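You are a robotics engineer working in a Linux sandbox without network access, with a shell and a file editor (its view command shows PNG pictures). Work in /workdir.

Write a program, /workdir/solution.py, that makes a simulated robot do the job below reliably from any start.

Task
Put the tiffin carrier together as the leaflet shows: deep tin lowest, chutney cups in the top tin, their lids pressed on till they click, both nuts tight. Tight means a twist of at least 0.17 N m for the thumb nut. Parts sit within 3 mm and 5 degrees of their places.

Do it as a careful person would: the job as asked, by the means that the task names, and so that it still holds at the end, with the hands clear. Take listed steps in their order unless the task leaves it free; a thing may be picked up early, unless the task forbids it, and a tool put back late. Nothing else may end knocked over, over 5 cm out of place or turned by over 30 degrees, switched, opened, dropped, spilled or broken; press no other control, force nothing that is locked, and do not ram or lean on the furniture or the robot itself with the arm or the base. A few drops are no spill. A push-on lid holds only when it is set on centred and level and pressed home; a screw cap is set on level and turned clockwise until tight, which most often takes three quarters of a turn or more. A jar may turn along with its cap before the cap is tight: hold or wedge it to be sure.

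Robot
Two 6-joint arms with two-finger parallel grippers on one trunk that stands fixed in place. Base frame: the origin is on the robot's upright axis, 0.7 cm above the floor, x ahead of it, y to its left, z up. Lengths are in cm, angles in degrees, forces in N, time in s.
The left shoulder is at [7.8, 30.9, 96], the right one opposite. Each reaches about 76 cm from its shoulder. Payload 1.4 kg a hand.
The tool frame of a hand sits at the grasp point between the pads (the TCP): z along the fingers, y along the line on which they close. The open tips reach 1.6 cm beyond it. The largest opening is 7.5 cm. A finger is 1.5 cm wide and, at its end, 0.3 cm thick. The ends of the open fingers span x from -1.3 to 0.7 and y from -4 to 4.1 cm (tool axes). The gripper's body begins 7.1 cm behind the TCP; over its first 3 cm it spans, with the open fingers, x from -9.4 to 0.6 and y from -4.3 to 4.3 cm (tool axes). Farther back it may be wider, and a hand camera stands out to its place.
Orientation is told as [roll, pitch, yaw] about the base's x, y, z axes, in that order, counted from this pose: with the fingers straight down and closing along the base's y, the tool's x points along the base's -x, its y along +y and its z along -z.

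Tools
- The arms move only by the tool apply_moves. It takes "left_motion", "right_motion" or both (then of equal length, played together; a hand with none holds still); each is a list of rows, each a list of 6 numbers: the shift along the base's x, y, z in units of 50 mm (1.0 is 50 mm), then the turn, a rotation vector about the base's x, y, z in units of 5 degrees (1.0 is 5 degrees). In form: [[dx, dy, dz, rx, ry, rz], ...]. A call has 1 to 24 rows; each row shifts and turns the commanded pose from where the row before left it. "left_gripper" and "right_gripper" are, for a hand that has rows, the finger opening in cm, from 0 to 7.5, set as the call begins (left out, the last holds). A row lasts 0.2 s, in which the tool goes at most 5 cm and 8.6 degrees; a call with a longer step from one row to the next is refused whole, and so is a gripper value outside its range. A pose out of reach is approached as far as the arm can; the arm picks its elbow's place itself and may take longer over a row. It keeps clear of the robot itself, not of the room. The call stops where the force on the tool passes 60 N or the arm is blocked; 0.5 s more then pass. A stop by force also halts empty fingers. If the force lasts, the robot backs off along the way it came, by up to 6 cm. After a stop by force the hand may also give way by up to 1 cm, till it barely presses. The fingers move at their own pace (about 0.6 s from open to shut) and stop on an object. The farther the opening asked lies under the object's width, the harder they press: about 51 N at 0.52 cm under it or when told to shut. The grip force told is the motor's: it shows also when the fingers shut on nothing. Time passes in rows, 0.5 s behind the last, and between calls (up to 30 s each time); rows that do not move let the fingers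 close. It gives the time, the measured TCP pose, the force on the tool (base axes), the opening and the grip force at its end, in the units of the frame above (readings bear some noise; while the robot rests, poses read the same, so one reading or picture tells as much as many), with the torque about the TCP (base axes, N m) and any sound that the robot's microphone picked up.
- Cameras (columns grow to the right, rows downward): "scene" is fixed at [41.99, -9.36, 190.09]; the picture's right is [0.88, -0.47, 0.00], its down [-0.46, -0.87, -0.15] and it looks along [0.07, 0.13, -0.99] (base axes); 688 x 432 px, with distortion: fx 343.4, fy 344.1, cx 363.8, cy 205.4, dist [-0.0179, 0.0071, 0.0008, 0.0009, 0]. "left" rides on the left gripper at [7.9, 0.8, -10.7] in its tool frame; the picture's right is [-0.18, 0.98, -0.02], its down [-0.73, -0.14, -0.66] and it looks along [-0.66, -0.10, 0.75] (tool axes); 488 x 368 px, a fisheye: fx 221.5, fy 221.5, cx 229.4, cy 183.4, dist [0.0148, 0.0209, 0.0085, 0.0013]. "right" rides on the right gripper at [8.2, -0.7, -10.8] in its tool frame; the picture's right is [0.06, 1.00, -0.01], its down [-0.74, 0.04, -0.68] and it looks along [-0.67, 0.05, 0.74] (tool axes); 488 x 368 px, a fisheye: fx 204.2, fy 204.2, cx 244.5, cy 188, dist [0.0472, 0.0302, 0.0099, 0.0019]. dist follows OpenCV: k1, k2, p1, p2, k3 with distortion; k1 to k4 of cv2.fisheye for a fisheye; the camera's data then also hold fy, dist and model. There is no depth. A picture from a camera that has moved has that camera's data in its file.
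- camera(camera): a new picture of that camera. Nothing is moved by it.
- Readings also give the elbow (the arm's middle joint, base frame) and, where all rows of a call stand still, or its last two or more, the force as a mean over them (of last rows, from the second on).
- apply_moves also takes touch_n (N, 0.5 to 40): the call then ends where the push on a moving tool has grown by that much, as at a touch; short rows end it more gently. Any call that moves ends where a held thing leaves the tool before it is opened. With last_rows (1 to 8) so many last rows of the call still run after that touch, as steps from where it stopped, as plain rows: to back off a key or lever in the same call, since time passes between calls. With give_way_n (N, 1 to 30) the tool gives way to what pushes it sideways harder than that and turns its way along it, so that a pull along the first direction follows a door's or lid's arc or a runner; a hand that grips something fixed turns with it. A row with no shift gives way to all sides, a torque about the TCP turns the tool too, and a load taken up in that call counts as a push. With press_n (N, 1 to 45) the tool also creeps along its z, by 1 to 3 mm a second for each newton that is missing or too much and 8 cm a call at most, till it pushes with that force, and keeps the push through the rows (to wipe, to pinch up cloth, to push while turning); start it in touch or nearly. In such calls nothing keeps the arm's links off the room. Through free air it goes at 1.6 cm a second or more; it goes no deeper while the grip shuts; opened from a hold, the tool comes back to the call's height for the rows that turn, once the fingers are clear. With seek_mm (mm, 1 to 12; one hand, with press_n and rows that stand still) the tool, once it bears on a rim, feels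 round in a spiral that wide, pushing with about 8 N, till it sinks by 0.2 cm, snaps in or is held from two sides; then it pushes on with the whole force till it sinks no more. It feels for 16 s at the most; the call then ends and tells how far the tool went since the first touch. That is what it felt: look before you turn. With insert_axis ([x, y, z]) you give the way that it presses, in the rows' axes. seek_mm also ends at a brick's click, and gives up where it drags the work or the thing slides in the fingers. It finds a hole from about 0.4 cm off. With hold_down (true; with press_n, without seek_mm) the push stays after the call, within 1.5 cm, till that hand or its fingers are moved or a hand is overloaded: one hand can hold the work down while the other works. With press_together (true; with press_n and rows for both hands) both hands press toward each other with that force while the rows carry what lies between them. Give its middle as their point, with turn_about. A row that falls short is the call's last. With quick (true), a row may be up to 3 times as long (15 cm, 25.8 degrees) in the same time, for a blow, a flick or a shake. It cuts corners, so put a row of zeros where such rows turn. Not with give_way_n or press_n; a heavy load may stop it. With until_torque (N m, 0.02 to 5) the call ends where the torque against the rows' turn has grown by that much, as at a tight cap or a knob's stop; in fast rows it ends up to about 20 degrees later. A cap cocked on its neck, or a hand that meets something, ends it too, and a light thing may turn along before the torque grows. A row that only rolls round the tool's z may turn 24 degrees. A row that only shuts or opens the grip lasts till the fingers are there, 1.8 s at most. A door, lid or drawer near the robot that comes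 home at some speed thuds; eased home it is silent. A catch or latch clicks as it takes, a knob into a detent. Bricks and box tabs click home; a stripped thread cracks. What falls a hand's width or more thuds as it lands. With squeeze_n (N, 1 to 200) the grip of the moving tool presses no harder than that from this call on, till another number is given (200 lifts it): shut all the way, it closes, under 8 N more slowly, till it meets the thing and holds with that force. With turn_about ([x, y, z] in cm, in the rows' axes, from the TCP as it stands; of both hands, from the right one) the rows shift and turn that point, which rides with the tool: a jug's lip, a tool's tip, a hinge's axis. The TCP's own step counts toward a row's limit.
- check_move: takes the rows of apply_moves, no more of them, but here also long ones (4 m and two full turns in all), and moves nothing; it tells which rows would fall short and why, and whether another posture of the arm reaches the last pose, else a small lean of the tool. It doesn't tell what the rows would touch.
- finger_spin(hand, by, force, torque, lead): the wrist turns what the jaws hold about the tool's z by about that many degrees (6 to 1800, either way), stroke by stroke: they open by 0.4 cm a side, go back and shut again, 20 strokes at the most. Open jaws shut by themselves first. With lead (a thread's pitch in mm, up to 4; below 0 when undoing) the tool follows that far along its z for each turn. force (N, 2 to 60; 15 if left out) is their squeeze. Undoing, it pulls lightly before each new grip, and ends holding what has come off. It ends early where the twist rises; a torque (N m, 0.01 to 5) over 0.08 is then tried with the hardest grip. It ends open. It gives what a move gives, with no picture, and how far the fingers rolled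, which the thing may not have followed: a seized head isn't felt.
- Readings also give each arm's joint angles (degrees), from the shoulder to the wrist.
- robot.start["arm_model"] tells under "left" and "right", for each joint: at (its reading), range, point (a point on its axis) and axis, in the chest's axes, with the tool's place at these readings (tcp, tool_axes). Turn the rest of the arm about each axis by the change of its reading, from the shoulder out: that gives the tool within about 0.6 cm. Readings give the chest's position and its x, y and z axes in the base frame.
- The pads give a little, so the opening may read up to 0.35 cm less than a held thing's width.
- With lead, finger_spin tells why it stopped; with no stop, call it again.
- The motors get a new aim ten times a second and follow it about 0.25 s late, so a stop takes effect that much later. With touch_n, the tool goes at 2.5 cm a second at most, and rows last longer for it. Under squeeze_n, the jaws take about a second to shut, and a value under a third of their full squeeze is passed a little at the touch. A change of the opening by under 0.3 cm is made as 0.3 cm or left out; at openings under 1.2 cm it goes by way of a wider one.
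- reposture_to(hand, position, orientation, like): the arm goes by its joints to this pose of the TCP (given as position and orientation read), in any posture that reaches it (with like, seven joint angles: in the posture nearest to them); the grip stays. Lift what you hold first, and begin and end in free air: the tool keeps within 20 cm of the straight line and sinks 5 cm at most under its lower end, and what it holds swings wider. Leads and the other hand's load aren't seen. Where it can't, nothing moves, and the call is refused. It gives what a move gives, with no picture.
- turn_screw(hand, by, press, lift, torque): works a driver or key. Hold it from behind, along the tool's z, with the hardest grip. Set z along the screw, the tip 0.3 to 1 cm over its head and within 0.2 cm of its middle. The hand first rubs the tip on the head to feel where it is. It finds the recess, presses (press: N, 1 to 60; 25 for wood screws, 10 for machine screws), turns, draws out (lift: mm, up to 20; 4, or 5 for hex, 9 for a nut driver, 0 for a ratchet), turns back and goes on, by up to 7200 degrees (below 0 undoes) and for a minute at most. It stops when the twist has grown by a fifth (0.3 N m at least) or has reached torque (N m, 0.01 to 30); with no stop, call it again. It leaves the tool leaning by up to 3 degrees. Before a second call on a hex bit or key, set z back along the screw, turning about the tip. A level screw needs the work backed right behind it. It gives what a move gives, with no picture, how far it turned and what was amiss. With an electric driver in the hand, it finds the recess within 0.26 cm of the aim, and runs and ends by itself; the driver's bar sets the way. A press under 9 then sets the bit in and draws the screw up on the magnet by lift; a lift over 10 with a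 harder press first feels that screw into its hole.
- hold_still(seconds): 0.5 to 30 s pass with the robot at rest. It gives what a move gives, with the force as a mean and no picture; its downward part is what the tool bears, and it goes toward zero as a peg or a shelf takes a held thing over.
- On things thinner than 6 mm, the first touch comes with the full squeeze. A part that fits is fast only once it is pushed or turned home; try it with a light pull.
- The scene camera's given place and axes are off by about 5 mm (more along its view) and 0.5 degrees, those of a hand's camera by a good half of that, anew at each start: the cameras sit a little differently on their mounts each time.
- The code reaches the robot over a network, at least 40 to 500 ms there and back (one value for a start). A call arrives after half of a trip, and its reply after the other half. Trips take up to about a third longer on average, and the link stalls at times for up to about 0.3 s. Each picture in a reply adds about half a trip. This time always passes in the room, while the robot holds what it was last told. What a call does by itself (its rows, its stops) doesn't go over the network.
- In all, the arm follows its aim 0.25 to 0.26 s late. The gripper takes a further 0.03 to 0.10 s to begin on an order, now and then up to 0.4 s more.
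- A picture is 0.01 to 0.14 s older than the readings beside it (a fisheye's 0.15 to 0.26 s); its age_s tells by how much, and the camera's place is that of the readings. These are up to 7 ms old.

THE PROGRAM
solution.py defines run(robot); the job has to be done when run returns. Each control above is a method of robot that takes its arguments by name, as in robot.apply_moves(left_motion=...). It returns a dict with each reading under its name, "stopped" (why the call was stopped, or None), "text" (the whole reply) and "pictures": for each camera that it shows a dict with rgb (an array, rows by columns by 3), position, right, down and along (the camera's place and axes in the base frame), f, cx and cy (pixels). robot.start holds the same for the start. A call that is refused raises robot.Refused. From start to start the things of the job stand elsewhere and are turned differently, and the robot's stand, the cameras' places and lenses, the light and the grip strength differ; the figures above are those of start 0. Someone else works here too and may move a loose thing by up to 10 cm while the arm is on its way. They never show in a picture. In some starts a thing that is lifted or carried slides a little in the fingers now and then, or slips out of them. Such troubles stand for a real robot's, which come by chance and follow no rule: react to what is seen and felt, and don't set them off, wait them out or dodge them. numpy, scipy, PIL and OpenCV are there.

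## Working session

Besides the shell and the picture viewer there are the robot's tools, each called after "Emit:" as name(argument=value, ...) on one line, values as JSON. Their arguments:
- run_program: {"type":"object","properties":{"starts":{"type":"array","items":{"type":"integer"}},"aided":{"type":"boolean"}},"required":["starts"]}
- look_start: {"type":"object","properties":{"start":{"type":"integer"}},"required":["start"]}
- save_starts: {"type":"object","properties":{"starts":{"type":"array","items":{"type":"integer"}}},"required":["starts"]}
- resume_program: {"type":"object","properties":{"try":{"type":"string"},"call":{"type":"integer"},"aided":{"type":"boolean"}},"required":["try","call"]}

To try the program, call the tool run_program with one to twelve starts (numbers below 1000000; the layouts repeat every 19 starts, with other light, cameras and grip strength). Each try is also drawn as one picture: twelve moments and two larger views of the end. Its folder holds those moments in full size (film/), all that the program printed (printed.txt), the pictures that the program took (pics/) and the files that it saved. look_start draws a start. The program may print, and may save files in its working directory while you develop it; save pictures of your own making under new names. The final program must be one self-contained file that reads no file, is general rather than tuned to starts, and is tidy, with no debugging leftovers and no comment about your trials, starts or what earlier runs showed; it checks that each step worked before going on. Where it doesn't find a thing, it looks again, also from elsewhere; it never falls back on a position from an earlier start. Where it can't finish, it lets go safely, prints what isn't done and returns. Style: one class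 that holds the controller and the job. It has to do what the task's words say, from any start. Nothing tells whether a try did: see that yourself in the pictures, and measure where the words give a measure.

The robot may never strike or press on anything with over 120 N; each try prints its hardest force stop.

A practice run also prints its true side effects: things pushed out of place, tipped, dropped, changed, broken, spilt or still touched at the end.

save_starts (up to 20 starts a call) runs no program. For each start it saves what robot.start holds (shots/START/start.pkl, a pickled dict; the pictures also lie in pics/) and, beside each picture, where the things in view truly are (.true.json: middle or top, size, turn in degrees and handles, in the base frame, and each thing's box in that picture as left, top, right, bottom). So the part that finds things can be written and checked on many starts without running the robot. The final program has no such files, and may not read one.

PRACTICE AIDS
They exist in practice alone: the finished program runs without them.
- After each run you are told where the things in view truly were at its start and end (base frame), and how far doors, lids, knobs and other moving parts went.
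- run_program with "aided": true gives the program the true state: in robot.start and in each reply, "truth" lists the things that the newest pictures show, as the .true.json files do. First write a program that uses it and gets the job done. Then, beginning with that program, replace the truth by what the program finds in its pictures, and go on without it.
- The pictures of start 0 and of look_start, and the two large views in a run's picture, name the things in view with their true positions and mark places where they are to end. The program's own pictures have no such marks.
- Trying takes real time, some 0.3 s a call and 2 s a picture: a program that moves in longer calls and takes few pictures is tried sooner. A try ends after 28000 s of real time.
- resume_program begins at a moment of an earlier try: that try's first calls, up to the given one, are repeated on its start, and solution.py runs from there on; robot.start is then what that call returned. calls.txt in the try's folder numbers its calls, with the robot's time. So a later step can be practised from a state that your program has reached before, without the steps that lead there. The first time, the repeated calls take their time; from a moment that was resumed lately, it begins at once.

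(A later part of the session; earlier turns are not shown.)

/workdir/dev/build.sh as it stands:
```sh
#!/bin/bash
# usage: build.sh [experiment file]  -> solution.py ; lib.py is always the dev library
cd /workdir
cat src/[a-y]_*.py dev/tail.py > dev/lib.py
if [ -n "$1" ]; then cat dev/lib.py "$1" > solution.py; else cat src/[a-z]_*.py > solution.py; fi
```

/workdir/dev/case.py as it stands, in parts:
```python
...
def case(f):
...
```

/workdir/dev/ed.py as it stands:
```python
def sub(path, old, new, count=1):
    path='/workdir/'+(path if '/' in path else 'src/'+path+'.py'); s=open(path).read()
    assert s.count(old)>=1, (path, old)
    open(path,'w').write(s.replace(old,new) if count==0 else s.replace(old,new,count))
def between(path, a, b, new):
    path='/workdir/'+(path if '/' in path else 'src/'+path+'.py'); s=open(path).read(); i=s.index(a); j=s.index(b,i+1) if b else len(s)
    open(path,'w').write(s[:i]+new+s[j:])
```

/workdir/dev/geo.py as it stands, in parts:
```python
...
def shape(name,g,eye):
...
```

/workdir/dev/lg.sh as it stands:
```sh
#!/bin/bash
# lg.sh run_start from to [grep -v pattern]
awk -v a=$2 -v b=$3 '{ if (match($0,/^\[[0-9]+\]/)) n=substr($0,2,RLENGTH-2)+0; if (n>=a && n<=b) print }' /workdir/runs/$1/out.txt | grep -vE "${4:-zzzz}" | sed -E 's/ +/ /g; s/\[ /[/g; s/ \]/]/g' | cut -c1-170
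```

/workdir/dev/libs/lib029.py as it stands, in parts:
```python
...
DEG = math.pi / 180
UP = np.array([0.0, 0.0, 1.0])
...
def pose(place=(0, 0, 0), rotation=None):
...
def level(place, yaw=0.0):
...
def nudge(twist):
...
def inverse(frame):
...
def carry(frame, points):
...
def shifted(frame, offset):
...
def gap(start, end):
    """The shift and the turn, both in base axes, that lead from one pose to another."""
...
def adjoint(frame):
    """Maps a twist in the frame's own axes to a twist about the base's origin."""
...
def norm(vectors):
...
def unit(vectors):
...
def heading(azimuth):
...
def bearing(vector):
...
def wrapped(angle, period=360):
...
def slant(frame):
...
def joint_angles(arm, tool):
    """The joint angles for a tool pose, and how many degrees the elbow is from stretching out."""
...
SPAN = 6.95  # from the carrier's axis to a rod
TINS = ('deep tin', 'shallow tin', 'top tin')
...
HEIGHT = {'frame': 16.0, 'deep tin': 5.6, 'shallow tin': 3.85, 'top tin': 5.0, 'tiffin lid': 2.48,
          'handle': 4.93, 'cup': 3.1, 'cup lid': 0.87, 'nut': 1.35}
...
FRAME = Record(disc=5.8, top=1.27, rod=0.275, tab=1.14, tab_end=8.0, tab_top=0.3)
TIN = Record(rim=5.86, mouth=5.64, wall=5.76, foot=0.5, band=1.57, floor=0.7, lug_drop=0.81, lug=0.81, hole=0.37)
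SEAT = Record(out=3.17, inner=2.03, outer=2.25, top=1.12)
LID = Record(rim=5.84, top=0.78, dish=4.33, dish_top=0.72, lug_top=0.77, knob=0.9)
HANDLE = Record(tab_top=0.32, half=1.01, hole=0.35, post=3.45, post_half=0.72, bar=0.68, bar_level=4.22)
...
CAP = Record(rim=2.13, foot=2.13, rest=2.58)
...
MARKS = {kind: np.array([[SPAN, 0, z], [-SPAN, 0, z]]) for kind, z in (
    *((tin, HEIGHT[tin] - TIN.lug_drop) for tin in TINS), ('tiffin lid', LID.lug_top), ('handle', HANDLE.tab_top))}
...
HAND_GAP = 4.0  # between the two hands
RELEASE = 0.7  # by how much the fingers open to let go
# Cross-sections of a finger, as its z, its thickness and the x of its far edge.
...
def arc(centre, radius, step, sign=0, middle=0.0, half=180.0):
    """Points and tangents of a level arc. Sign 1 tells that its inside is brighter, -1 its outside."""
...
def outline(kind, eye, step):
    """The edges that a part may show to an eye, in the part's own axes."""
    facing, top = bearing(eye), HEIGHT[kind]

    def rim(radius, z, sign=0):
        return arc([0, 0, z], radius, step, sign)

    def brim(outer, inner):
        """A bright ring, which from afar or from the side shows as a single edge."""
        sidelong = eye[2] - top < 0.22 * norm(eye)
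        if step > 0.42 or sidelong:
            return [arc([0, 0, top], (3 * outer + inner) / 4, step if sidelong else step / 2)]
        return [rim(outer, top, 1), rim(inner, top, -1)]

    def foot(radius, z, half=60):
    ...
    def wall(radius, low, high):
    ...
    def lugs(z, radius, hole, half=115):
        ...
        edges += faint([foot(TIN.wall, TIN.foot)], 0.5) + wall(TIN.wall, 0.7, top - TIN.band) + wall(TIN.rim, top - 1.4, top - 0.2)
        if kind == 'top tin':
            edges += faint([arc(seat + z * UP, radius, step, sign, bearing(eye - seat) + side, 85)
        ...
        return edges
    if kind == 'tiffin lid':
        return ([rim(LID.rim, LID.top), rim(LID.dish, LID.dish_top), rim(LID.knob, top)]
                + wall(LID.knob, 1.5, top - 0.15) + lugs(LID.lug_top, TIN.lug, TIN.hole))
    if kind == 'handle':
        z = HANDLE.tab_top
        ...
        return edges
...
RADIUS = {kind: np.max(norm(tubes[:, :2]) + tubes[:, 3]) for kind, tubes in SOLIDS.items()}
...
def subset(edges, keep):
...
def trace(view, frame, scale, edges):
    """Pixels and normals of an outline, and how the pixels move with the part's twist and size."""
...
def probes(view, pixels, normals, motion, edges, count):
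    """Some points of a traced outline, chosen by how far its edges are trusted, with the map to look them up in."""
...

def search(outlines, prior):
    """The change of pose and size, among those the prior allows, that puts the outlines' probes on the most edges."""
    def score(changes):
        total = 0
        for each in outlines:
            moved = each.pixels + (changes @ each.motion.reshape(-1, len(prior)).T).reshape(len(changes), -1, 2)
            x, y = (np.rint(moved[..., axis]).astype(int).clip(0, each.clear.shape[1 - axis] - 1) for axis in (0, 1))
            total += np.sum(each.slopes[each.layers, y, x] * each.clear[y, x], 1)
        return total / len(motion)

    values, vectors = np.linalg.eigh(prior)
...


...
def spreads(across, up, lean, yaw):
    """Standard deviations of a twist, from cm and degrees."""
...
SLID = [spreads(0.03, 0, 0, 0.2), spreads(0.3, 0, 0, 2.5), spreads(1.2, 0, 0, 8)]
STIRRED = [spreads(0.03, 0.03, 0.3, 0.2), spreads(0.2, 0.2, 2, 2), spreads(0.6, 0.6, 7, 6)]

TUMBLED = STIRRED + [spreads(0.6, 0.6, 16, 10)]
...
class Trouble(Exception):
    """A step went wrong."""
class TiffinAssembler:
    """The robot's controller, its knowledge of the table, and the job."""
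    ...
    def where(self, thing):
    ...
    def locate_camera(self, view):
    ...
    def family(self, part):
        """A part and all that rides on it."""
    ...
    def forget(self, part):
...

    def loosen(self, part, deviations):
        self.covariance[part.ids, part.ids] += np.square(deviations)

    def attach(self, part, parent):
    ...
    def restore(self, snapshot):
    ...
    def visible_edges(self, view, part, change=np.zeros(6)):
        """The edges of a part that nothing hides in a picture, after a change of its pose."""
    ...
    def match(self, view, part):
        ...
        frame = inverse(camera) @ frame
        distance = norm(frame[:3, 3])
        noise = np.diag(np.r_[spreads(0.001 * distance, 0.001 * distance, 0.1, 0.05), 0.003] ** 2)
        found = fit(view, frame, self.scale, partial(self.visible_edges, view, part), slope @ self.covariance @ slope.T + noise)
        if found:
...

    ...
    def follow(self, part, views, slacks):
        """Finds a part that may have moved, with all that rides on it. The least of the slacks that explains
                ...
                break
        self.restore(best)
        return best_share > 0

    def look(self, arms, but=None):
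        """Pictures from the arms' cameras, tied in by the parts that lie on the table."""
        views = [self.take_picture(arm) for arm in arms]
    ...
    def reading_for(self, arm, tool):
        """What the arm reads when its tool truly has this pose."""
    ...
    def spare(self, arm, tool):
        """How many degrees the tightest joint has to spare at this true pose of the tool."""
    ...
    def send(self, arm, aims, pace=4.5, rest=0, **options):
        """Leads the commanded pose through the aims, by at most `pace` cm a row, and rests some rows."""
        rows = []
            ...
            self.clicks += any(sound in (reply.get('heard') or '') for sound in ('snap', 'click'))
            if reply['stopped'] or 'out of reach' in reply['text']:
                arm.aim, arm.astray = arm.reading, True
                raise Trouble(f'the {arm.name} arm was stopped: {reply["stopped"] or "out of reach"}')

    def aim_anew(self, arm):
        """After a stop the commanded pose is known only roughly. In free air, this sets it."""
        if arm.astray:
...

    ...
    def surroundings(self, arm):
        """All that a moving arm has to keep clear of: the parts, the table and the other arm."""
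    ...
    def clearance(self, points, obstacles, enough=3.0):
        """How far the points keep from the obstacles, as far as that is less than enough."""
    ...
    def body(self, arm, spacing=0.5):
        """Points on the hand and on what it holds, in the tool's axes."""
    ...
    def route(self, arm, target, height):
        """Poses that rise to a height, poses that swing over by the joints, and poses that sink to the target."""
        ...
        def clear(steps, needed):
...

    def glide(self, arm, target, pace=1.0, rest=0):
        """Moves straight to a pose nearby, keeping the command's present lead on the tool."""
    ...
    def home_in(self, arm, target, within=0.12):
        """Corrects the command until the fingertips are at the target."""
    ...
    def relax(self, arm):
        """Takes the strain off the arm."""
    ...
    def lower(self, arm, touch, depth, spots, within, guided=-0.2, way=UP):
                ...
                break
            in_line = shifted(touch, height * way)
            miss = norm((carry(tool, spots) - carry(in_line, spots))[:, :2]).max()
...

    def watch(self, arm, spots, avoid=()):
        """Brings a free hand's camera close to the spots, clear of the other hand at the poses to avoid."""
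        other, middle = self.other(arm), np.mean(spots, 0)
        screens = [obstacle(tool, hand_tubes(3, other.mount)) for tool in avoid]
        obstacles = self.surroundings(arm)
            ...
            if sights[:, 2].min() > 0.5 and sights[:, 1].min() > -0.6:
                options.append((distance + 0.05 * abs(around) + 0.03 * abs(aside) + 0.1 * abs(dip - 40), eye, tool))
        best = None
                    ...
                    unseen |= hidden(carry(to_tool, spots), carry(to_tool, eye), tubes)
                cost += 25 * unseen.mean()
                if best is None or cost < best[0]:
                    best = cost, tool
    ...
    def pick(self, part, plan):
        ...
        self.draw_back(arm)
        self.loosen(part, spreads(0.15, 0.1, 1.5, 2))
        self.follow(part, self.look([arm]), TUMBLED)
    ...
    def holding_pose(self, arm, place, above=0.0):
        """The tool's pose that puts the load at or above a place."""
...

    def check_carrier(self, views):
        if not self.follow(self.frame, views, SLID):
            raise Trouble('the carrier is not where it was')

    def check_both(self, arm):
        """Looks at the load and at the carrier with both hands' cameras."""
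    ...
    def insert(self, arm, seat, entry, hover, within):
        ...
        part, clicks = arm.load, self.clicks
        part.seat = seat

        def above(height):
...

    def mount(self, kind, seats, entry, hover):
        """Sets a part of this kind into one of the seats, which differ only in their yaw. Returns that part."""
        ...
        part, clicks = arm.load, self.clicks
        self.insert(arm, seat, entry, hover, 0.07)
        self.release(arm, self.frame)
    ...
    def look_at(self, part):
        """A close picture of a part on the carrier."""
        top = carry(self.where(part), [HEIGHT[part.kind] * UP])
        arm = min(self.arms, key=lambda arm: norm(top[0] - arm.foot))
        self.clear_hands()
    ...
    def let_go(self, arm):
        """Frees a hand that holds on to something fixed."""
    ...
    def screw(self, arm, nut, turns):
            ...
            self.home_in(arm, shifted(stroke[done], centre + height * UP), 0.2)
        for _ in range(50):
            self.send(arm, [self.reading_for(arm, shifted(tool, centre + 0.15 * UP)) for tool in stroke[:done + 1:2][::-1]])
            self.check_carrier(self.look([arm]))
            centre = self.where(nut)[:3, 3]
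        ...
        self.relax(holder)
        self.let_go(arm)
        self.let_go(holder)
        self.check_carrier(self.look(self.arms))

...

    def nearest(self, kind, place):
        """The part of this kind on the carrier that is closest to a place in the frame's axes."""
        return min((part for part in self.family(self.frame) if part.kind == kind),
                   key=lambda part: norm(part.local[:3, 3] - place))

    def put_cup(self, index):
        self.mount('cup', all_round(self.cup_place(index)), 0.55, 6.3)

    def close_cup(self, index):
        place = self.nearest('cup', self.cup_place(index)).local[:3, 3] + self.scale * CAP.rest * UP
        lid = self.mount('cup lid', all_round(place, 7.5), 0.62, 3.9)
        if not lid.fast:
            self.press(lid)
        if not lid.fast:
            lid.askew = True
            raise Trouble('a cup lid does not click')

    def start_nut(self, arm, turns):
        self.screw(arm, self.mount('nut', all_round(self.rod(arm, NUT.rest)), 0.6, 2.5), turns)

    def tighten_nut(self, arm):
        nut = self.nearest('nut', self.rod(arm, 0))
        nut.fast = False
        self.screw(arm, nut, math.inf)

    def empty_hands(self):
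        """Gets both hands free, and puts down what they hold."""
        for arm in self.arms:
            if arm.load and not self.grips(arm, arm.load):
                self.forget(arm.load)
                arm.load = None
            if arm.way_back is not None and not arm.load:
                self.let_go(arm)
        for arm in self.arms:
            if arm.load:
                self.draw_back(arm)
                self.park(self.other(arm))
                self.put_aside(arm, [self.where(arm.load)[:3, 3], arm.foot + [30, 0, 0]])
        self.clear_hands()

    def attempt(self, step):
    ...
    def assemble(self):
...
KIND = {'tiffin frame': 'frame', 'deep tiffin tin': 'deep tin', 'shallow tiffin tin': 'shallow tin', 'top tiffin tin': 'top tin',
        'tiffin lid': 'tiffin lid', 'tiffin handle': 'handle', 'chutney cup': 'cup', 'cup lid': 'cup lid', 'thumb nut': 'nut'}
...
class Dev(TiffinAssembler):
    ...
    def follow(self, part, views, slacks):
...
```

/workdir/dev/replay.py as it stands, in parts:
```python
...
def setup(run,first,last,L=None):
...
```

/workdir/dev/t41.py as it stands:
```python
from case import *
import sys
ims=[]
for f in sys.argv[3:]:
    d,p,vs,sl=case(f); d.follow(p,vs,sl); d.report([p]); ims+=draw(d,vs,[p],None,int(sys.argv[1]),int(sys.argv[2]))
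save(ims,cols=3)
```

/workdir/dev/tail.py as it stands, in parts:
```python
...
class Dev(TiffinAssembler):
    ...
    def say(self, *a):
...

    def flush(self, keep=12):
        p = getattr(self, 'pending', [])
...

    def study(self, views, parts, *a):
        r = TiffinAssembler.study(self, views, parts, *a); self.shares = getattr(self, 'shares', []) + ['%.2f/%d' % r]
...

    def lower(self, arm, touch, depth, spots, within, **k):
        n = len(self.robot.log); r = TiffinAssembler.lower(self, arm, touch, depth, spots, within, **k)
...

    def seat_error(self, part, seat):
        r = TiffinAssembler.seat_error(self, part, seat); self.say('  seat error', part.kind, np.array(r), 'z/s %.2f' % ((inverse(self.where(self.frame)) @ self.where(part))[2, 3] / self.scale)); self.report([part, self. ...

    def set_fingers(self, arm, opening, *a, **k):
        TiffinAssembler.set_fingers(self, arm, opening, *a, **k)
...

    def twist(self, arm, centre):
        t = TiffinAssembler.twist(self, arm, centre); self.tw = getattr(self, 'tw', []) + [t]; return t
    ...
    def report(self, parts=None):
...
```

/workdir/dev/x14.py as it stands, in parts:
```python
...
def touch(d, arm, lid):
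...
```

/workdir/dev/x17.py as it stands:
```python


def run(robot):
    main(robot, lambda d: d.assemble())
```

```bash
cd /workdir/dev; export OMP_NUM_THREADS=1; cat > t51.py <<'EOF'
"""wide yaw search"""
from case import *
import sys
Dev.say=lambda *a:None
def scores(d,part,views):
    yaws=np.arange(-90,90,1.0); tot=np.zeros((18,10)); n=np.zeros((18,1))
    for v in views:
        fr=inverse(d.locate_camera(v)[0])@d.where(part)
        for k,y in enumerate(yaws[5::10]-5):
            ch=np.r_[0,0,0,0,0,y*DEG]; e=d.visible_edges(v,part,ch); e=subset(e,e.ends)
            if len(e.points)>5:
                o=probes(v,*trace(v,fr@nudge(ch),d.scale,e),e,99)
                P=o.pixels+np.arange(-5,5)[:,None,None]*DEG*o.motion[...,5]
                x,yy=(np.rint(P[...,a]).astype(int).clip(0,o.clear.shape[1-a]-1) for a in (0,1))
                tot[k]+=np.sum(o.slopes[o.layers,yy,x]*o.clear[yy,x],1); n[k]+=len(o.pixels)
    return yaws-5,(tot/(n+30)).ravel(),n[9,0]
F=sorted(glob.glob('/workdir/cases/029*tin.pkl')+glob.glob('/workdir/cases/029*tiffinlid.pkl'))[int(sys.argv[1])::4]
R=[]
for f in F:
    d,p,vs,sl=case(f)
    if not d.follow(p,vs,sl): continue
    t=[t for t in d.robot.truth if KIND.get(t['name'])==p.kind]
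    if not t: continue
    need=-wrapped(bearing(d.where(p)[:3,0])-t[0]['yaw'],180); y,s,n=scores(d,p,vs); near=s[abs(y)<3].max(); far=(s*(abs(y)>4)); R.append((near,far.max()))
    if abs(need)>4 or far.max()>near: print(f[-22:-4].split('t',1)[-1],'need %.0f near %.2f far %.2f at %d n %d'%(need,near,far.max(),y[far.argmax()],n))
print(len(R),np.percentile(R,[5,25,50,95],axis=0).T)
EOF
python t51.py 0 > /tmp/a.txt & python t51.py 1 > /tmp/b.txt; wait; cat /tmp/a.txt /tmp/b.txt
```

```text
39_0198_deeptin need 1 near 0.03 far 0.04 at -15 n 19
in need 0 near 0.06 far 0.08 at 47 n 70
39_1250_tiffinlid need 6 near 0.11 far 0.10 at 5 n 89
39_1286_tiffinlid need 12 near 0.09 far 0.10 at 5 n 88
39_1336_tiffinlid need 28 near 0.20 far 0.19 at -5 n 146
39_1386_tiffinlid need 28 near 0.17 far 0.21 at -6 n 111
39_1430_tiffinlid need 26 near 0.22 far 0.21 at -5 n 153
39_1474_tiffinlid need 25 near 0.17 far 0.18 at -7 n 153
39_1520_tiffinlid need 32 near 0.11 far 0.15 at -91 n 146
39_1571_tiffinlid need 28 near 0.09 far 0.23 at 81 n 94
39_1653_tiffinlid need 31 near 0.01 far 0.13 at 32 n 96
39_1700_tiffinlid need 32 near -0.03 far 0.12 at 32 n 93
in need -1 near 0.01 far 0.01 at 58 n 54
42_0267_deeptin need 29 near 0.18 far 0.15 at 5 n 32
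in need -0 near 0.04 far 0.05 at 50 n 69
art50_0486_toptin need 1 near 0.08 far 0.10 at 10 n 21
118 [[0.04 0.1  0.12 0.19]
 [0.02 0.03 0.04 0.15]]
art39_0586_toptin need -0 near 0.00 far 0.06 at -6 n 0
39_1265_tiffinlid need 6 near 0.13 far 0.12 at -49 n 93
39_1305_tiffinlid need 19 near 0.18 far 0.18 at 5 n 104
39_1356_tiffinlid need 37 near 0.14 far 0.16 at 31 n 59
39_1404_tiffinlid need 29 near 0.05 far 0.09 at -93 n 53
39_1452_tiffinlid need 25 near 0.04 far 0.04 at -19 n 70
39_1495_tiffinlid need 26 near 0.10 far 0.15 at -26 n 103
39_1541_tiffinlid need 25 near 0.14 far 0.18 at -6 n 76
39_1590_tiffinlid need 28 near 0.03 far 0.13 at 56 n 92
39_1658_tiffinlid need 32 near 0.03 far 0.10 at 32 n 142
in need -0 near 0.01 far 0.04 at -60 n 47
47_0287_deeptin need -1 near 0.01 far 0.05 at 39 n 41
art47_0485_toptin need 0 near 0.05 far 0.06 at 36 n 18
art47_1055_toptin need -1 near 0.03 far 0.05 at 34 n 30
117 [[0.04 0.1  0.12 0.19]
 [0.02 0.03 0.04 0.12]]
```

```bash
cd /workdir/dev; export OMP_NUM_THREADS=1; cat > t52.py <<'EOF'
from replay import *
import numpy as np
L,d=setup('029_start52',1280,1302); L.Dev.say=lambda *a:None; old=L.Dev.travel
def travel(self,arm,target,margin=2.5):
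    try: return old(self,arm,target,margin)
    except L.Trouble:
        st=self.where(arm); ob=self.surroundings(arm); pts=self.body(arm,.8)
        print(st[:3,3],target[:3,3],L.joint_angles(arm,st),L.joint_angles(arm,target),self.spare(arm,st),self.spare(arm,target),[self.clearance(L.carry(e,pts),ob) for e in (st,target)])
        for h in np.arange(88,108,3):
            legs=self.route(arm,target,h); print(h,legs and [round(min(self.clearance(L.carry(s,pts),ob) for s in leg),2) for leg in legs], legs and (legs[0][-1][:3,3],legs[2][0][:3,3]))
        raise Done
L.Dev.travel=travel
try: d.assemble()
except Done: pass
EOF
python t52.py; ./lg.sh 029_start52 1273 1274
```

```text
[1273] CHECKPOINT 07
[1273] STEP 8 put_cup [0] t=1226
[1273] plan cup 11 right cost 1.8 tilt 0 0.5s
```

```bash
cd /workdir/dev; export OMP_NUM_THREADS=1; sed -i 's/1302/1306/' t52.py; python t52.py
```

```text
[ 22.07  49.87 100.21] [ 26.21  -1.24 100.88] (array([-49.64,   5.87,  93.34,  80.65,  89.48, -10.13]), 61.574806824058385) (array([ 65.33,  -3.81, 109.28,  36.41, 116.01,  29.2 ]), 77.51678731616585) 9.2092974197286 52.860803719554525 [3.0, 3.0]
88 [3.0, np.float64(1.98), 3.0] (array([ 22.07,  49.87, 100.21]), array([ 26.21,  -1.24, 100.88]))
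91 [3.0, np.float64(1.98), 3.0] (array([ 22.07,  49.87, 100.21]), array([ 26.21,  -1.24, 100.88]))
94 [3.0, np.float64(1.98), 3.0] (array([ 22.07,  49.87, 100.21]), array([ 26.21,  -1.24, 100.88]))
97 [3.0, np.float64(1.98), 3.0] (array([ 22.07,  49.87, 100.21]), array([ 26.21,  -1.24, 100.88]))
100 [3.0, np.float64(1.98), 3.0] (array([ 22.07,  49.87, 100.21]), array([ 26.21,  -1.24, 100.88]))
103 [3.0, np.float64(1.92), 3.0] (array([ 22.07,  49.87, 103.  ]), array([ 26.21,  -1.24, 103.  ]))
106 None None
```

```bash
cd /workdir/dev; cat > e.py <<'EOF'
from ed import *
# shapes
sub('b_shapes', "lug_drop=0.81", "lug_drop=0.78")
sub('b_shapes', """    facing, top = bearing(eye), HEIGHT[kind]
""", """    facing, top = bearing(eye), HEIGHT[kind]
    sidelong = eye[2] - top < 0.22 * norm(eye)
""")
sub('b_shapes', """        sidelong = eye[2] - top < 0.22 * norm(eye)
        if step""", """        if step""")
sub('b_shapes', """        return ([rim(LID.rim, LID.top), rim(LID.dish, LID.dish_top), rim(LID.knob, top)]
                + wall(LID.knob, 1.5, top - 0.15) + lugs(LID.lug_top, TIN.lug, TIN.hole))
""", """        edges = [rim(LID.knob, top)] + wall(LID.knob, 1.5, top - 0.15) + lugs(LID.lug_top, LID.lug, TIN.hole)
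        if eye[2] - LID.top < 0.1 * norm(eye):
            return edges + [arc(LID.top * UP, LID.rim, 2 * step), foot(LID.plug, 0)] + wall(LID.plug, 0, 0.5)
        return edges + [rim(LID.rim, LID.top), rim(LID.dish, LID.dish_top)]
""")
sub('b_shapes', "lug_top=0.77, knob=0.9", "lug=0.85, lug_top=0.77, knob=0.9, plug=5.55")
sub('b_shapes', """KIT = (""", """LUGGED = TINS + ('tiffin lid',)
KIT = (""")
sub('b_shapes', """RELEASE = 0.7""", """# Pairs of to-and-fro strokes that free a part which has caught: x, y and yaw in its own axes.
SHAKES = (((0, 0.3, 2.5), (0, -0.3, 2.5)), ((0.5, 0, 0), (0, 0.5, 0)), ((0.35, 0.35, 1.5), (0.35, -0.35, 1.5)))
RELEASE = 0.7""")
sub('d_estimate', """STIRRED = [""", """PLAY = spreads(0.06, 0.04, 0.2, 0.4)  # of the parts on the carrier
STIRRED = [""")
sub('d_estimate', """

TUMBLED""", """
TUMBLED""")
sub('d_estimate', """    def loosen(self, part, deviations):
        self.covariance[part.ids, part.ids] += np.square(deviations)
""", """    def loosen(self, part, deviations, pivot=np.eye(4)):
        \"\"\"Allows for a part having moved, by a twist about a pivot that is given in its own axes.\"\"\"
        ways = adjoint(pivot) * deviations
        self.covariance[np.ix_(part.ids, part.ids)] += ways @ ways.T
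""")
sub('d_estimate', """        distance = norm(frame[:3, 3])
        noise = np.diag(np.r_[spreads(0.001 * distance, 0.001 * distance, 0.1, 0.05), 0.003] ** 2)
""", """        distance, yaw = norm(frame[:3, 3]), 0.05
        if part.kind in LUGGED:  # from low down, a lug tells its place poorly
            yaw = 0.25 * distance / max(1.5, inverse(frame)[2, 3] - MARKS[part.kind][0, 2])
        noise = np.diag(np.r_[spreads(0.001 * distance, 0.001 * distance, 0.1, yaw), 0.003] ** 2)
""")
sub('d_estimate', """    def study(self, views""", """    def find_lugs(self, part, views):
        \"\"\"Turns a round part about its axis if its lugs show much better elsewhere.\"\"\"
        yaws = np.arange(-95, 85).reshape(-1, 10)
        hits, counts = np.zeros(yaws.shape), np.full(yaws.shape, 30)
        for view, row in itertools.product(views, range(len(yaws))):
            changes = np.outer(yaws[row], spreads(0, 0, 0, 1))
            edges = self.visible_edges(view, part, changes[5])
            edges = subset(edges, edges.ends)
            if len(edges.points) > 5:
                frame = inverse(self.locate_camera(view)[0]) @ self.where(part) @ nudge(changes[5])
                hits[row] += edge_hits(probes(view, *trace(view, frame, self.scale, edges), edges, 200), changes - changes[5])
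                counts[row] += len(edges.points)
        scores = hits / counts
        if scores.max() > max(0.03, scores[abs(yaws) < 3].max()) + 0.06:
            part.local = part.local @ level([0, 0, 0], yaws.flat[scores.argmax()])
            self.loosen(part, spreads(0.05, 0.05, 0.3, 2))
            self.study(views, [part])

    def study(self, views""")
sub('d_estimate', """        self.restore(best)
        return best_share > 0
""", """        self.restore(best)
        if best_share and part.kind in LUGGED:
            self.find_lugs(part, views)
        return best_share > 0
""")
sub('c_vision', """def search(outlines, prior):
    \"\"\"The change of pose and size, among those the prior allows, that puts the outlines' probes on the most edges.\"\"\"
    def score(changes):
        total = 0
        for each in outlines:
            moved = each.pixels + (changes @ each.motion.reshape(-1, len(prior)).T).reshape(len(changes), -1, 2)
            x, y = (np.rint(moved[..., axis]).astype(int).clip(0, each.clear.shape[1 - axis] - 1) for axis in (0, 1))
            total += np.sum(each.slopes[each.layers, y, x] * each.clear[y, x], 1)
        return total / len(motion)
""", """def edge_hits(probed, changes):
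    \"\"\"For each change of pose and size, how well an outline's probes lie on edges.\"\"\"
    moved = probed.pixels + (changes @ probed.motion.reshape(-1, 7).T[:changes.shape[1]]).reshape(len(changes), -1, 2)
    x, y = (np.rint(moved[..., axis]).astype(int).clip(0, probed.clear.shape[1 - axis] - 1) for axis in (0, 1))
    return np.sum(probed.slopes[probed.layers, y, x] * probed.clear[y, x], 1)


def search(outlines, prior):
    \"\"\"The change of pose and size, among those the prior allows, that puts the outlines' probes on the most edges.\"\"\"
    def score(changes):
        return sum(edge_hits(each, changes) for each in outlines) / len(motion)
""")
# motion
sub('e_motion', """            if reply['stopped'] or 'out of reach' in reply['text']:
                arm.aim, arm.astray = arm.reading, True
                raise Trouble(f'the {arm.name} arm was stopped: {reply["stopped"] or "out of reach"}')
""", """            arm.astray |= 'out of reach' in reply['text']
            if reply['stopped']:
                arm.aim, arm.astray = arm.reading, True
                raise Trouble(reply['stopped'])
""")
sub('e_motion', "After a stop the commanded pose", "After a stop or a move out of reach, the commanded pose")
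between('e_motion', "    def travel(self", "    def glide(", '''    def find_path(self, arm, target, margin=2.5):
        """The lowest path to the target that keeps the hand and its load clear of everything, or None."""
        obstacles, points, start = self.surroundings(arm), self.body(arm, 0.8), self.where(arm)
        if norm(gap(start, target) * [1, 1, 1, 20, 20, 20]) < 1.5:
            return [target]

        def clear(steps, needed):
            return all(self.clearance(carry(step, points), obstacles, needed) >= needed for step in steps)

        least = 0.6 * min(self.clearance(carry(end, points), obstacles) for end in (start, target))
        for height in np.arange(min(start[2, 3], target[2, 3]), self.table + 36, 1.5):
            legs = self.route(arm, target, height)
            if legs and clear(legs[1], margin) and clear(legs[0] + legs[2], least):
                return [step for leg in legs if len(leg) > 1 for step in leg[2:-1:2] + 2 * leg[-1:]][:-1]
        return None

    def travel(self, arm, target):
        self.aim_anew(arm)
        path = self.find_path(arm, target) or self.find_path(arm, target, 1.2)
        if path is None:
            raise Trouble(f'the {arm.name} arm finds no free path')
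        self.send(arm, [self.reading_for(arm, step) for step in path])

''')
sub('e_motion', """    def watch(self, arm, spots, avoid=()):
        \"\"\"Brings a free hand's camera close to the spots, clear of the other hand at the poses to avoid.\"\"\"
        other, middle = self.other(arm), np.mean(spots, 0)
""", """    def watch(self, arm, middle, avoid=(), side=0):
        \"\"\"Brings a free hand's camera close to a point, clear of the other hand at the poses to avoid.
        It would rather look from `side` degrees around that point.\"\"\"
        other, spots = self.other(arm), middle + 2 * np.vstack([np.eye(3), -np.eye(3), np.zeros((3, 3))])
""")
sub('e_motion', "0.05 * abs(around) +", "(0.05 + 0.003 * abs(side)) * abs(around - side) +")
sub('e_motion', """                cost += 25 * unseen.mean()
                if best is None or cost < best[0]:""", """                cost += 25 * unseen.mean()
                if (best is None or cost < best[0]) and self.find_path(arm, tool):""")
between('e_motion', "    def lower(self", "            in_line = shifted", '''    def shake(self, arm, strokes):
        """Eases the push on a load that has caught, and slides it to and fro."""
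        load, base = self.where(arm.load), shifted(arm.aim, 0.5 * UP)
        self.send(arm, [load @ level([side * x, side * y, 0], side * yaw) @ inverse(load) @ base
                        for x, y, yaw in strokes for side in (1, 1, -1, -1)] + [base], 0.4)

    def lower(self, arm, touch, depth, spots, within, guided=-0.2, way=UP, shakes=()):
        """Steps down to the pose where a touch may come and on by `depth`, or until the hand bears on something
        that the shakes do not free it from. It passes that pose only with the spots, given in the tool's axes,
        in line; below `guided` they are given some play. Returns the depth reached."""
        least_lag, waits, shakes = math.inf, 0, list(shakes)
        for _ in range(90):
            tool = self.where(arm)
            height, lag = tool[2, 3] - touch[2, 3], arm.reading[2, 3] - arm.aim[2, 3]
            least_lag = min(least_lag, lag)
            if shakes and height > 0.3 - depth and lag > least_lag + 1.1:
                self.shake(arm, shakes.pop(0))
                continue
            if height < 0.05 - depth or lag > least_lag + 1.25:
                break
''')
# handling
sub('h_handle', "self.loosen(part, spreads(0.15, 0.1, 1.5, 2))", "self.loosen(part, spreads(0.07, 0.07, 2, 3) * [1, 3, 1, 1, 1, 1], inverse(part.local) @ pose(UP))")
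sub('h_handle', """    def check_carrier(self, views):
""", """    def check_carrier(self, views):
        for part in self.family(self.frame)[1:]:
            self.loosen(part, np.sqrt(np.maximum(0, PLAY ** 2 - self.covariance[part.ids, part.ids])))
""")
between('h_handle', "    def seat_error(self", "    def mount(self", '''    def nearest(self, kind, place):
        """The part of this kind on the carrier that is closest to a place in the frame's axes."""
        return min((part for part in self.family(self.frame) if part.kind == kind),
                   key=lambda part: norm(part.local[:3, 3] - place))

    def seat_of(self, part):
        """Where a part belongs on the carrier. A cup's lid goes wherever its cup stands."""
        seat = part.seat
        if part.kind == 'cup lid':
            seat = pose(carry(self.nearest('cup', seat[:3, 3]).local, self.scale * CAP.rest * UP), seat[:3, :3])
        return self.where(self.frame) @ seat

    def seat_error(self, part):
        """How far the part's worst point is from its seat: sideways and upward."""
        marks = self.scale * MARKS[part.kind]
        errors = carry(inverse(self.seat_of(part)) @ self.where(part), marks) - marks
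        return norm(errors[:, :2]).max(), errors[:, 2].max()

    def insert(self, arm, entry, hover):
        """Lowers the load to its seat on the carrier, through the opening that it meets `entry` above the seat.
        Wherever it stays caught on the way it is lifted, looked at again and tried anew."""
        part, clicks, watcher = arm.load, self.clicks, self.other(arm)
        threaded = RADIUS[part.kind] > 5

        def above(height, offset=np.eye(4)):
            return self.holding_pose(arm, self.seat_of(part) @ offset, height)

        def spots():
            return carry(part.local, self.scale * MARKS[part.kind])

        self.travel(arm, above(hover))
        catch = entry
        for attempt in range(8):
            if attempt % 3 == 0:
                spot = min(carry(above(entry), spots()), key=lambda spot: norm(spot - watcher.foot))
                self.watch(watcher, spot + (0 if threaded else HEIGHT[part.kind] + 0.7) * UP,
                           [above(hover), above(entry), above(0)], (0, 45, -45)[attempt // 3])
                self.check_both(arm)
            if catch == entry:
                self.lower(arm, above(entry + 1.1), 0, spots(), 0.2)
                self.check_both(arm)
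            offset = level(0.07 * math.sqrt(max(0, attempt - 1)) * heading(137.5 * attempt), (0, 0, 2, -2)[attempt % 4])
            if self.lower(arm, above(catch, offset), min(2.4, catch + 0.15), spots(), 0.07, shakes=SHAKES) > 2.3:
                self.lower(arm, above(0), 0.15, spots(), 0.3, guided=entry, shakes=SHAKES[1:2])
            self.relax(arm)
            views = self.look(self.arms)
            self.check_carrier(views)
            self.follow(part, views, STIRRED if threaded else STIRRED[:2])
            across, up = self.seat_error(part)
            # Far down on the rods, a tin finds the rest of its way by itself.
            if self.clicks > clicks or across < 0.4 + 0.4 * threaded and up < np.clip(entry - 1.6, 0.25 + 0.1 * threaded, 1.2):
                return
            catch = up if across < 0.4 and up < entry - 0.9 else entry
            self.glide(arm, shifted(self.where(arm), (catch + (1.7 if catch == entry else 1.0) - up) * UP), 0.5)
        raise Trouble(f'the {part.kind} does not go into its place')

    def seated(self, part, views):
        """Tells whether the pictures show a part in its seat on the carrier. A cup's lid may yet lean on the cup."""
        if self.follow(part, views, TUMBLED) is False or self.seat_error(part)[1] < -0.8:
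            self.forget(part)
            raise Trouble(f'the {part.kind} is not to be seen on the carrier')
        across, up = self.seat_error(part)
        leeway = 1.6 if part.kind == 'cup lid' else 1.0
        return across < 0.4 and up < 0.35 * leeway and slant(part.local) < 8 * leeway

''')
sub('h_handle', """        self.insert(arm, seat, entry, hover, 0.07)""", """        part.seat = seat
        self.insert(arm, entry, hover)""")
sub('h_handle', """        top = carry(self.where(part), [HEIGHT[part.kind] * UP])
        arm = min(self.arms, key=lambda arm: norm(top[0] - arm.foot))""", """        top = carry(self.where(part), HEIGHT[part.kind] * UP)
        arm = min(self.arms, key=lambda arm: norm(top - arm.foot))""")
between('k_job', "    def nearest(self", "    def put_cup", "")
sub('j_screw', """    def twist(self, arm, centre):""", """    def square_up(self, holder):
        \"\"\"The carrier turns a little with a nut. The hand at its rod turns it back, square to the robot.\"\"\"
        self.check_carrier(self.look(self.arms))
        frame, tool = self.where(self.frame), self.where(holder)
        askew = np.clip(wrapped(bearing(frame[:3, 3]) - bearing(frame[:3, 1]), 180), -12, 12)
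        way = np.cross(UP, unit((tool - frame)[:3, 3] * [1, 1, 0])) * 1.5 * SPAN * askew * DEG
        self.home_in(holder, shifted(tool, way), 0.5)

    def twist(self, arm, centre):""")
sub('j_screw', """        self.let_go(arm)
        self.let_go(holder)""", """        self.let_go(arm)
        self.square_up(holder)
        self.let_go(holder)""")
sub('j_screw', """        for _ in range(50):
""", """        for _ in range(50):
            self.aim_anew(arm)
""")
sub('dev/tail.py', "def flush(self, keep=12)", "def flush(self, keep=3)")
sub('dev/tail.py', "def seat_error(self, part, seat)", "def seat_error(self, part)")
sub('dev/tail.py', "TiffinAssembler.seat_error(self, part, seat)", "TiffinAssembler.seat_error(self, part)")
sub('dev/tail.py', "    def set_fingers(", """    def shake(self, arm, strokes):
        a = self.where(arm.load); TiffinAssembler.shake(self, arm, strokes); self.say('    shake', gap(a, self.where(arm.load))[:3])

    def find_lugs(self, part, views):
        a = part.local; TiffinAssembler.find_lugs(self, part, views)
        if a is not part.local: self.say('LUGS', part.kind, gap(a, part.local)[5] / DEG)

    def square_up(self, holder):
        TiffinAssembler.square_up(self, holder); self.say('  square up'); self.report([self.frame])

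    def set_fingers(""")
EOF
python e.py; cd ..; bash dev/build.sh dev/x17.py; cd dev; export OMP_NUM_THREADS=1; python t41.py 3 200 029_start39_1240_tiff 029_start39_1246_tiff 029_start39_1653_tiff  029_start39_1700_tiff
```

```text
[0]     follow tiffin lid 0.53/225 0.55/162 moved [ 0.02  0.06 -0.03] [-0.1  0.1  0.4] 
[0] tiffin lid  true [73.8, 24.4, 77.7] 174.0 2 err [ 0.16  0.61 -0.16] yaw 0.5 tilt 2.0
[0]     follow tiffin lid 0.30/535 0.32/399 0.37/473 0.24/446 moved [ 0.13 -0.36 -0.11] [ 1.1  3.7 -1. ] 
[0] tiffin lid  true [49.8, -10.1, 92.4] 81.0 4 err [ 0.23 -0.23 -0.4 ] yaw -1.7 tilt 5.0
[0] LUGS tiffin lid -22.385527162457905
[0]     follow tiffin lid 0.32/480 0.32/485 0.33/483 0.34/456 0.60/464 moved [0.03 0.11 0.09] [ 0.8 -0.3 28. ] 
[0] tiffin lid  true [51.2, 13.8, 78.6] 88.0 1 err [ 0.28  0.52 -0.23] yaw 0.6 tilt 1.6
[0] LUGS tiffin lid 32.272171571040694
[0]     follow tiffin lid 0.37/573 0.36/572 0.36/577 0.39/588 0.63/532 moved [-0.01 -0.02  0.  ] [-0.5 -0.  32.3] 
[0] tiffin lid  true [49.6, -10.9, 89.1] 112.0 1 err [ 0.26  0.44 -0.33] yaw -0.1 tilt 1.1
```

View /tmp/m.png

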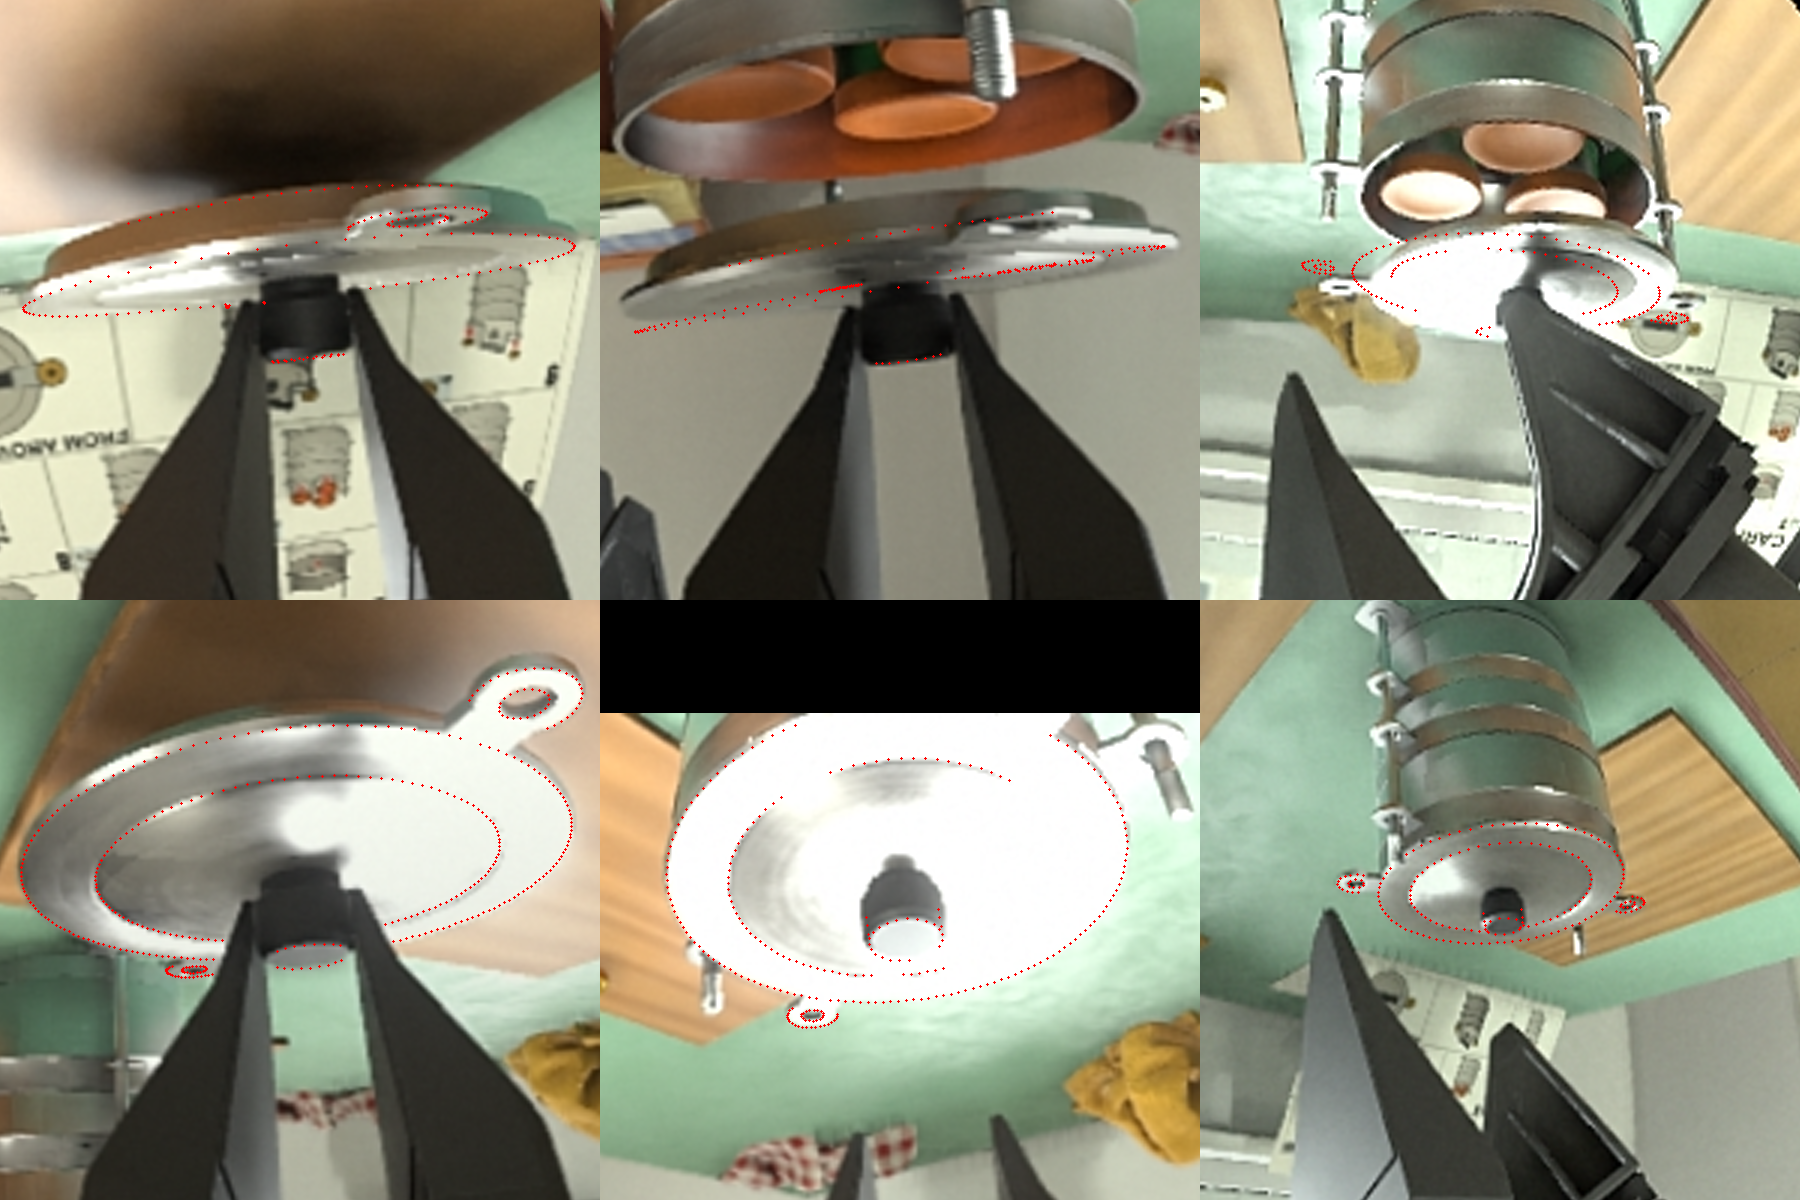

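```bash
cd /workdir && ls && ls src dev && wc -l src/*.py && cat dev/x17.py && cat dev/build.sh && ls runs | tail -12
```

```text
cases
dev
pics
runs
shots
solution.py
src
start0
surveys
v
dev:
G.pkl
all32.sh
armpart.py
att.py
build.sh
case.py
cp.py
cp_02.pkl
cp_03.pkl
cp_04.pkl
cp_05.pkl
cp_06.pkl
cp_07.pkl
cp_08.pkl
cp_09.pkl
cp_10.pkl
cp_11.pkl
cp_12.pkl
cp_13.pkl
cp_14.pkl
cp_15.pkl
cp_16.pkl
cp_17.pkl
cp_18.pkl
e.py
ed.py
err.pkl
fit0.py
geo.py
ins.py
kin.py
lg.sh
lib.py
libs
mk_surveys.py
mont.py
mounts.pkl
pic.py
q.pkl
q.py
replay.py
show.py
sv.py
t1.py
t10.py
t11.py
t12.py
t13.py
t14.py
t15.py
t16.py
t17.py
t18.py
t19.py
t2.py
t20.py
t21.py
t22.py
t23.py
t24.py
t25.py
t26.py
t27.py
t28.py
t3.py
t30.py
t31.py
t32.py
t33.py
t34.py
t35.py
t36.py
t37.py
t38.py
t39.py
t4.py
t40.py
t41.py
t42.py
t43.py
t44.py
t45.py
t46.py
t47.py
t48.py
t49.py
t5.py
t50.py
t51.py
t52.py
t6.py
t7.py
t8.py
t9.py
tail.py
tr.py
vis0.py
wood.png
x1.py
x10.py
x11.py
x12.py
x13.py
x14.py
x15.py
x16.py
x17.py
x2.py
x3.py
x4.py
x5.py
x6.py
x7.py
x8.py
x9.py
xb.py
xbase.py
xbase2.py

src:
a_math.py
b_shapes.py
c_vision.py
d_estimate.py
e_motion.py
f_grasp.py
g_survey.py
h_handle.py
i_press.py
j_screw.py
k_job.py
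z_run.py
   191 src/a_math.py
   266 src/b_shapes.py
   176 src/c_vision.py
   349 src/d_estimate.py
   248 src/e_motion.py
    58 src/f_grasp.py
   205 src/g_survey.py
   275 src/h_handle.py
    47 src/i_press.py
   134 src/j_screw.py
    99 src/k_job.py
     4 src/z_run.py
  2052 total


def run(robot):
    main(robot, lambda d: d.assemble())
#!/bin/bash
# usage: build.sh [experiment file]  -> solution.py ; lib.py is always the dev library
cd /workdir
cat src/[a-y]_*.py dev/tail.py > dev/lib.py
if [ -n "$1" ]; then cat dev/lib.py "$1" > solution.py; else cat src/[a-z]_*.py > solution.py; fi
027_start28
028_start0
028_start5
028_start7
029_start39
029_start40
029_start41
029_start42
029_start47
029_start50
029_start52
029_start53
```

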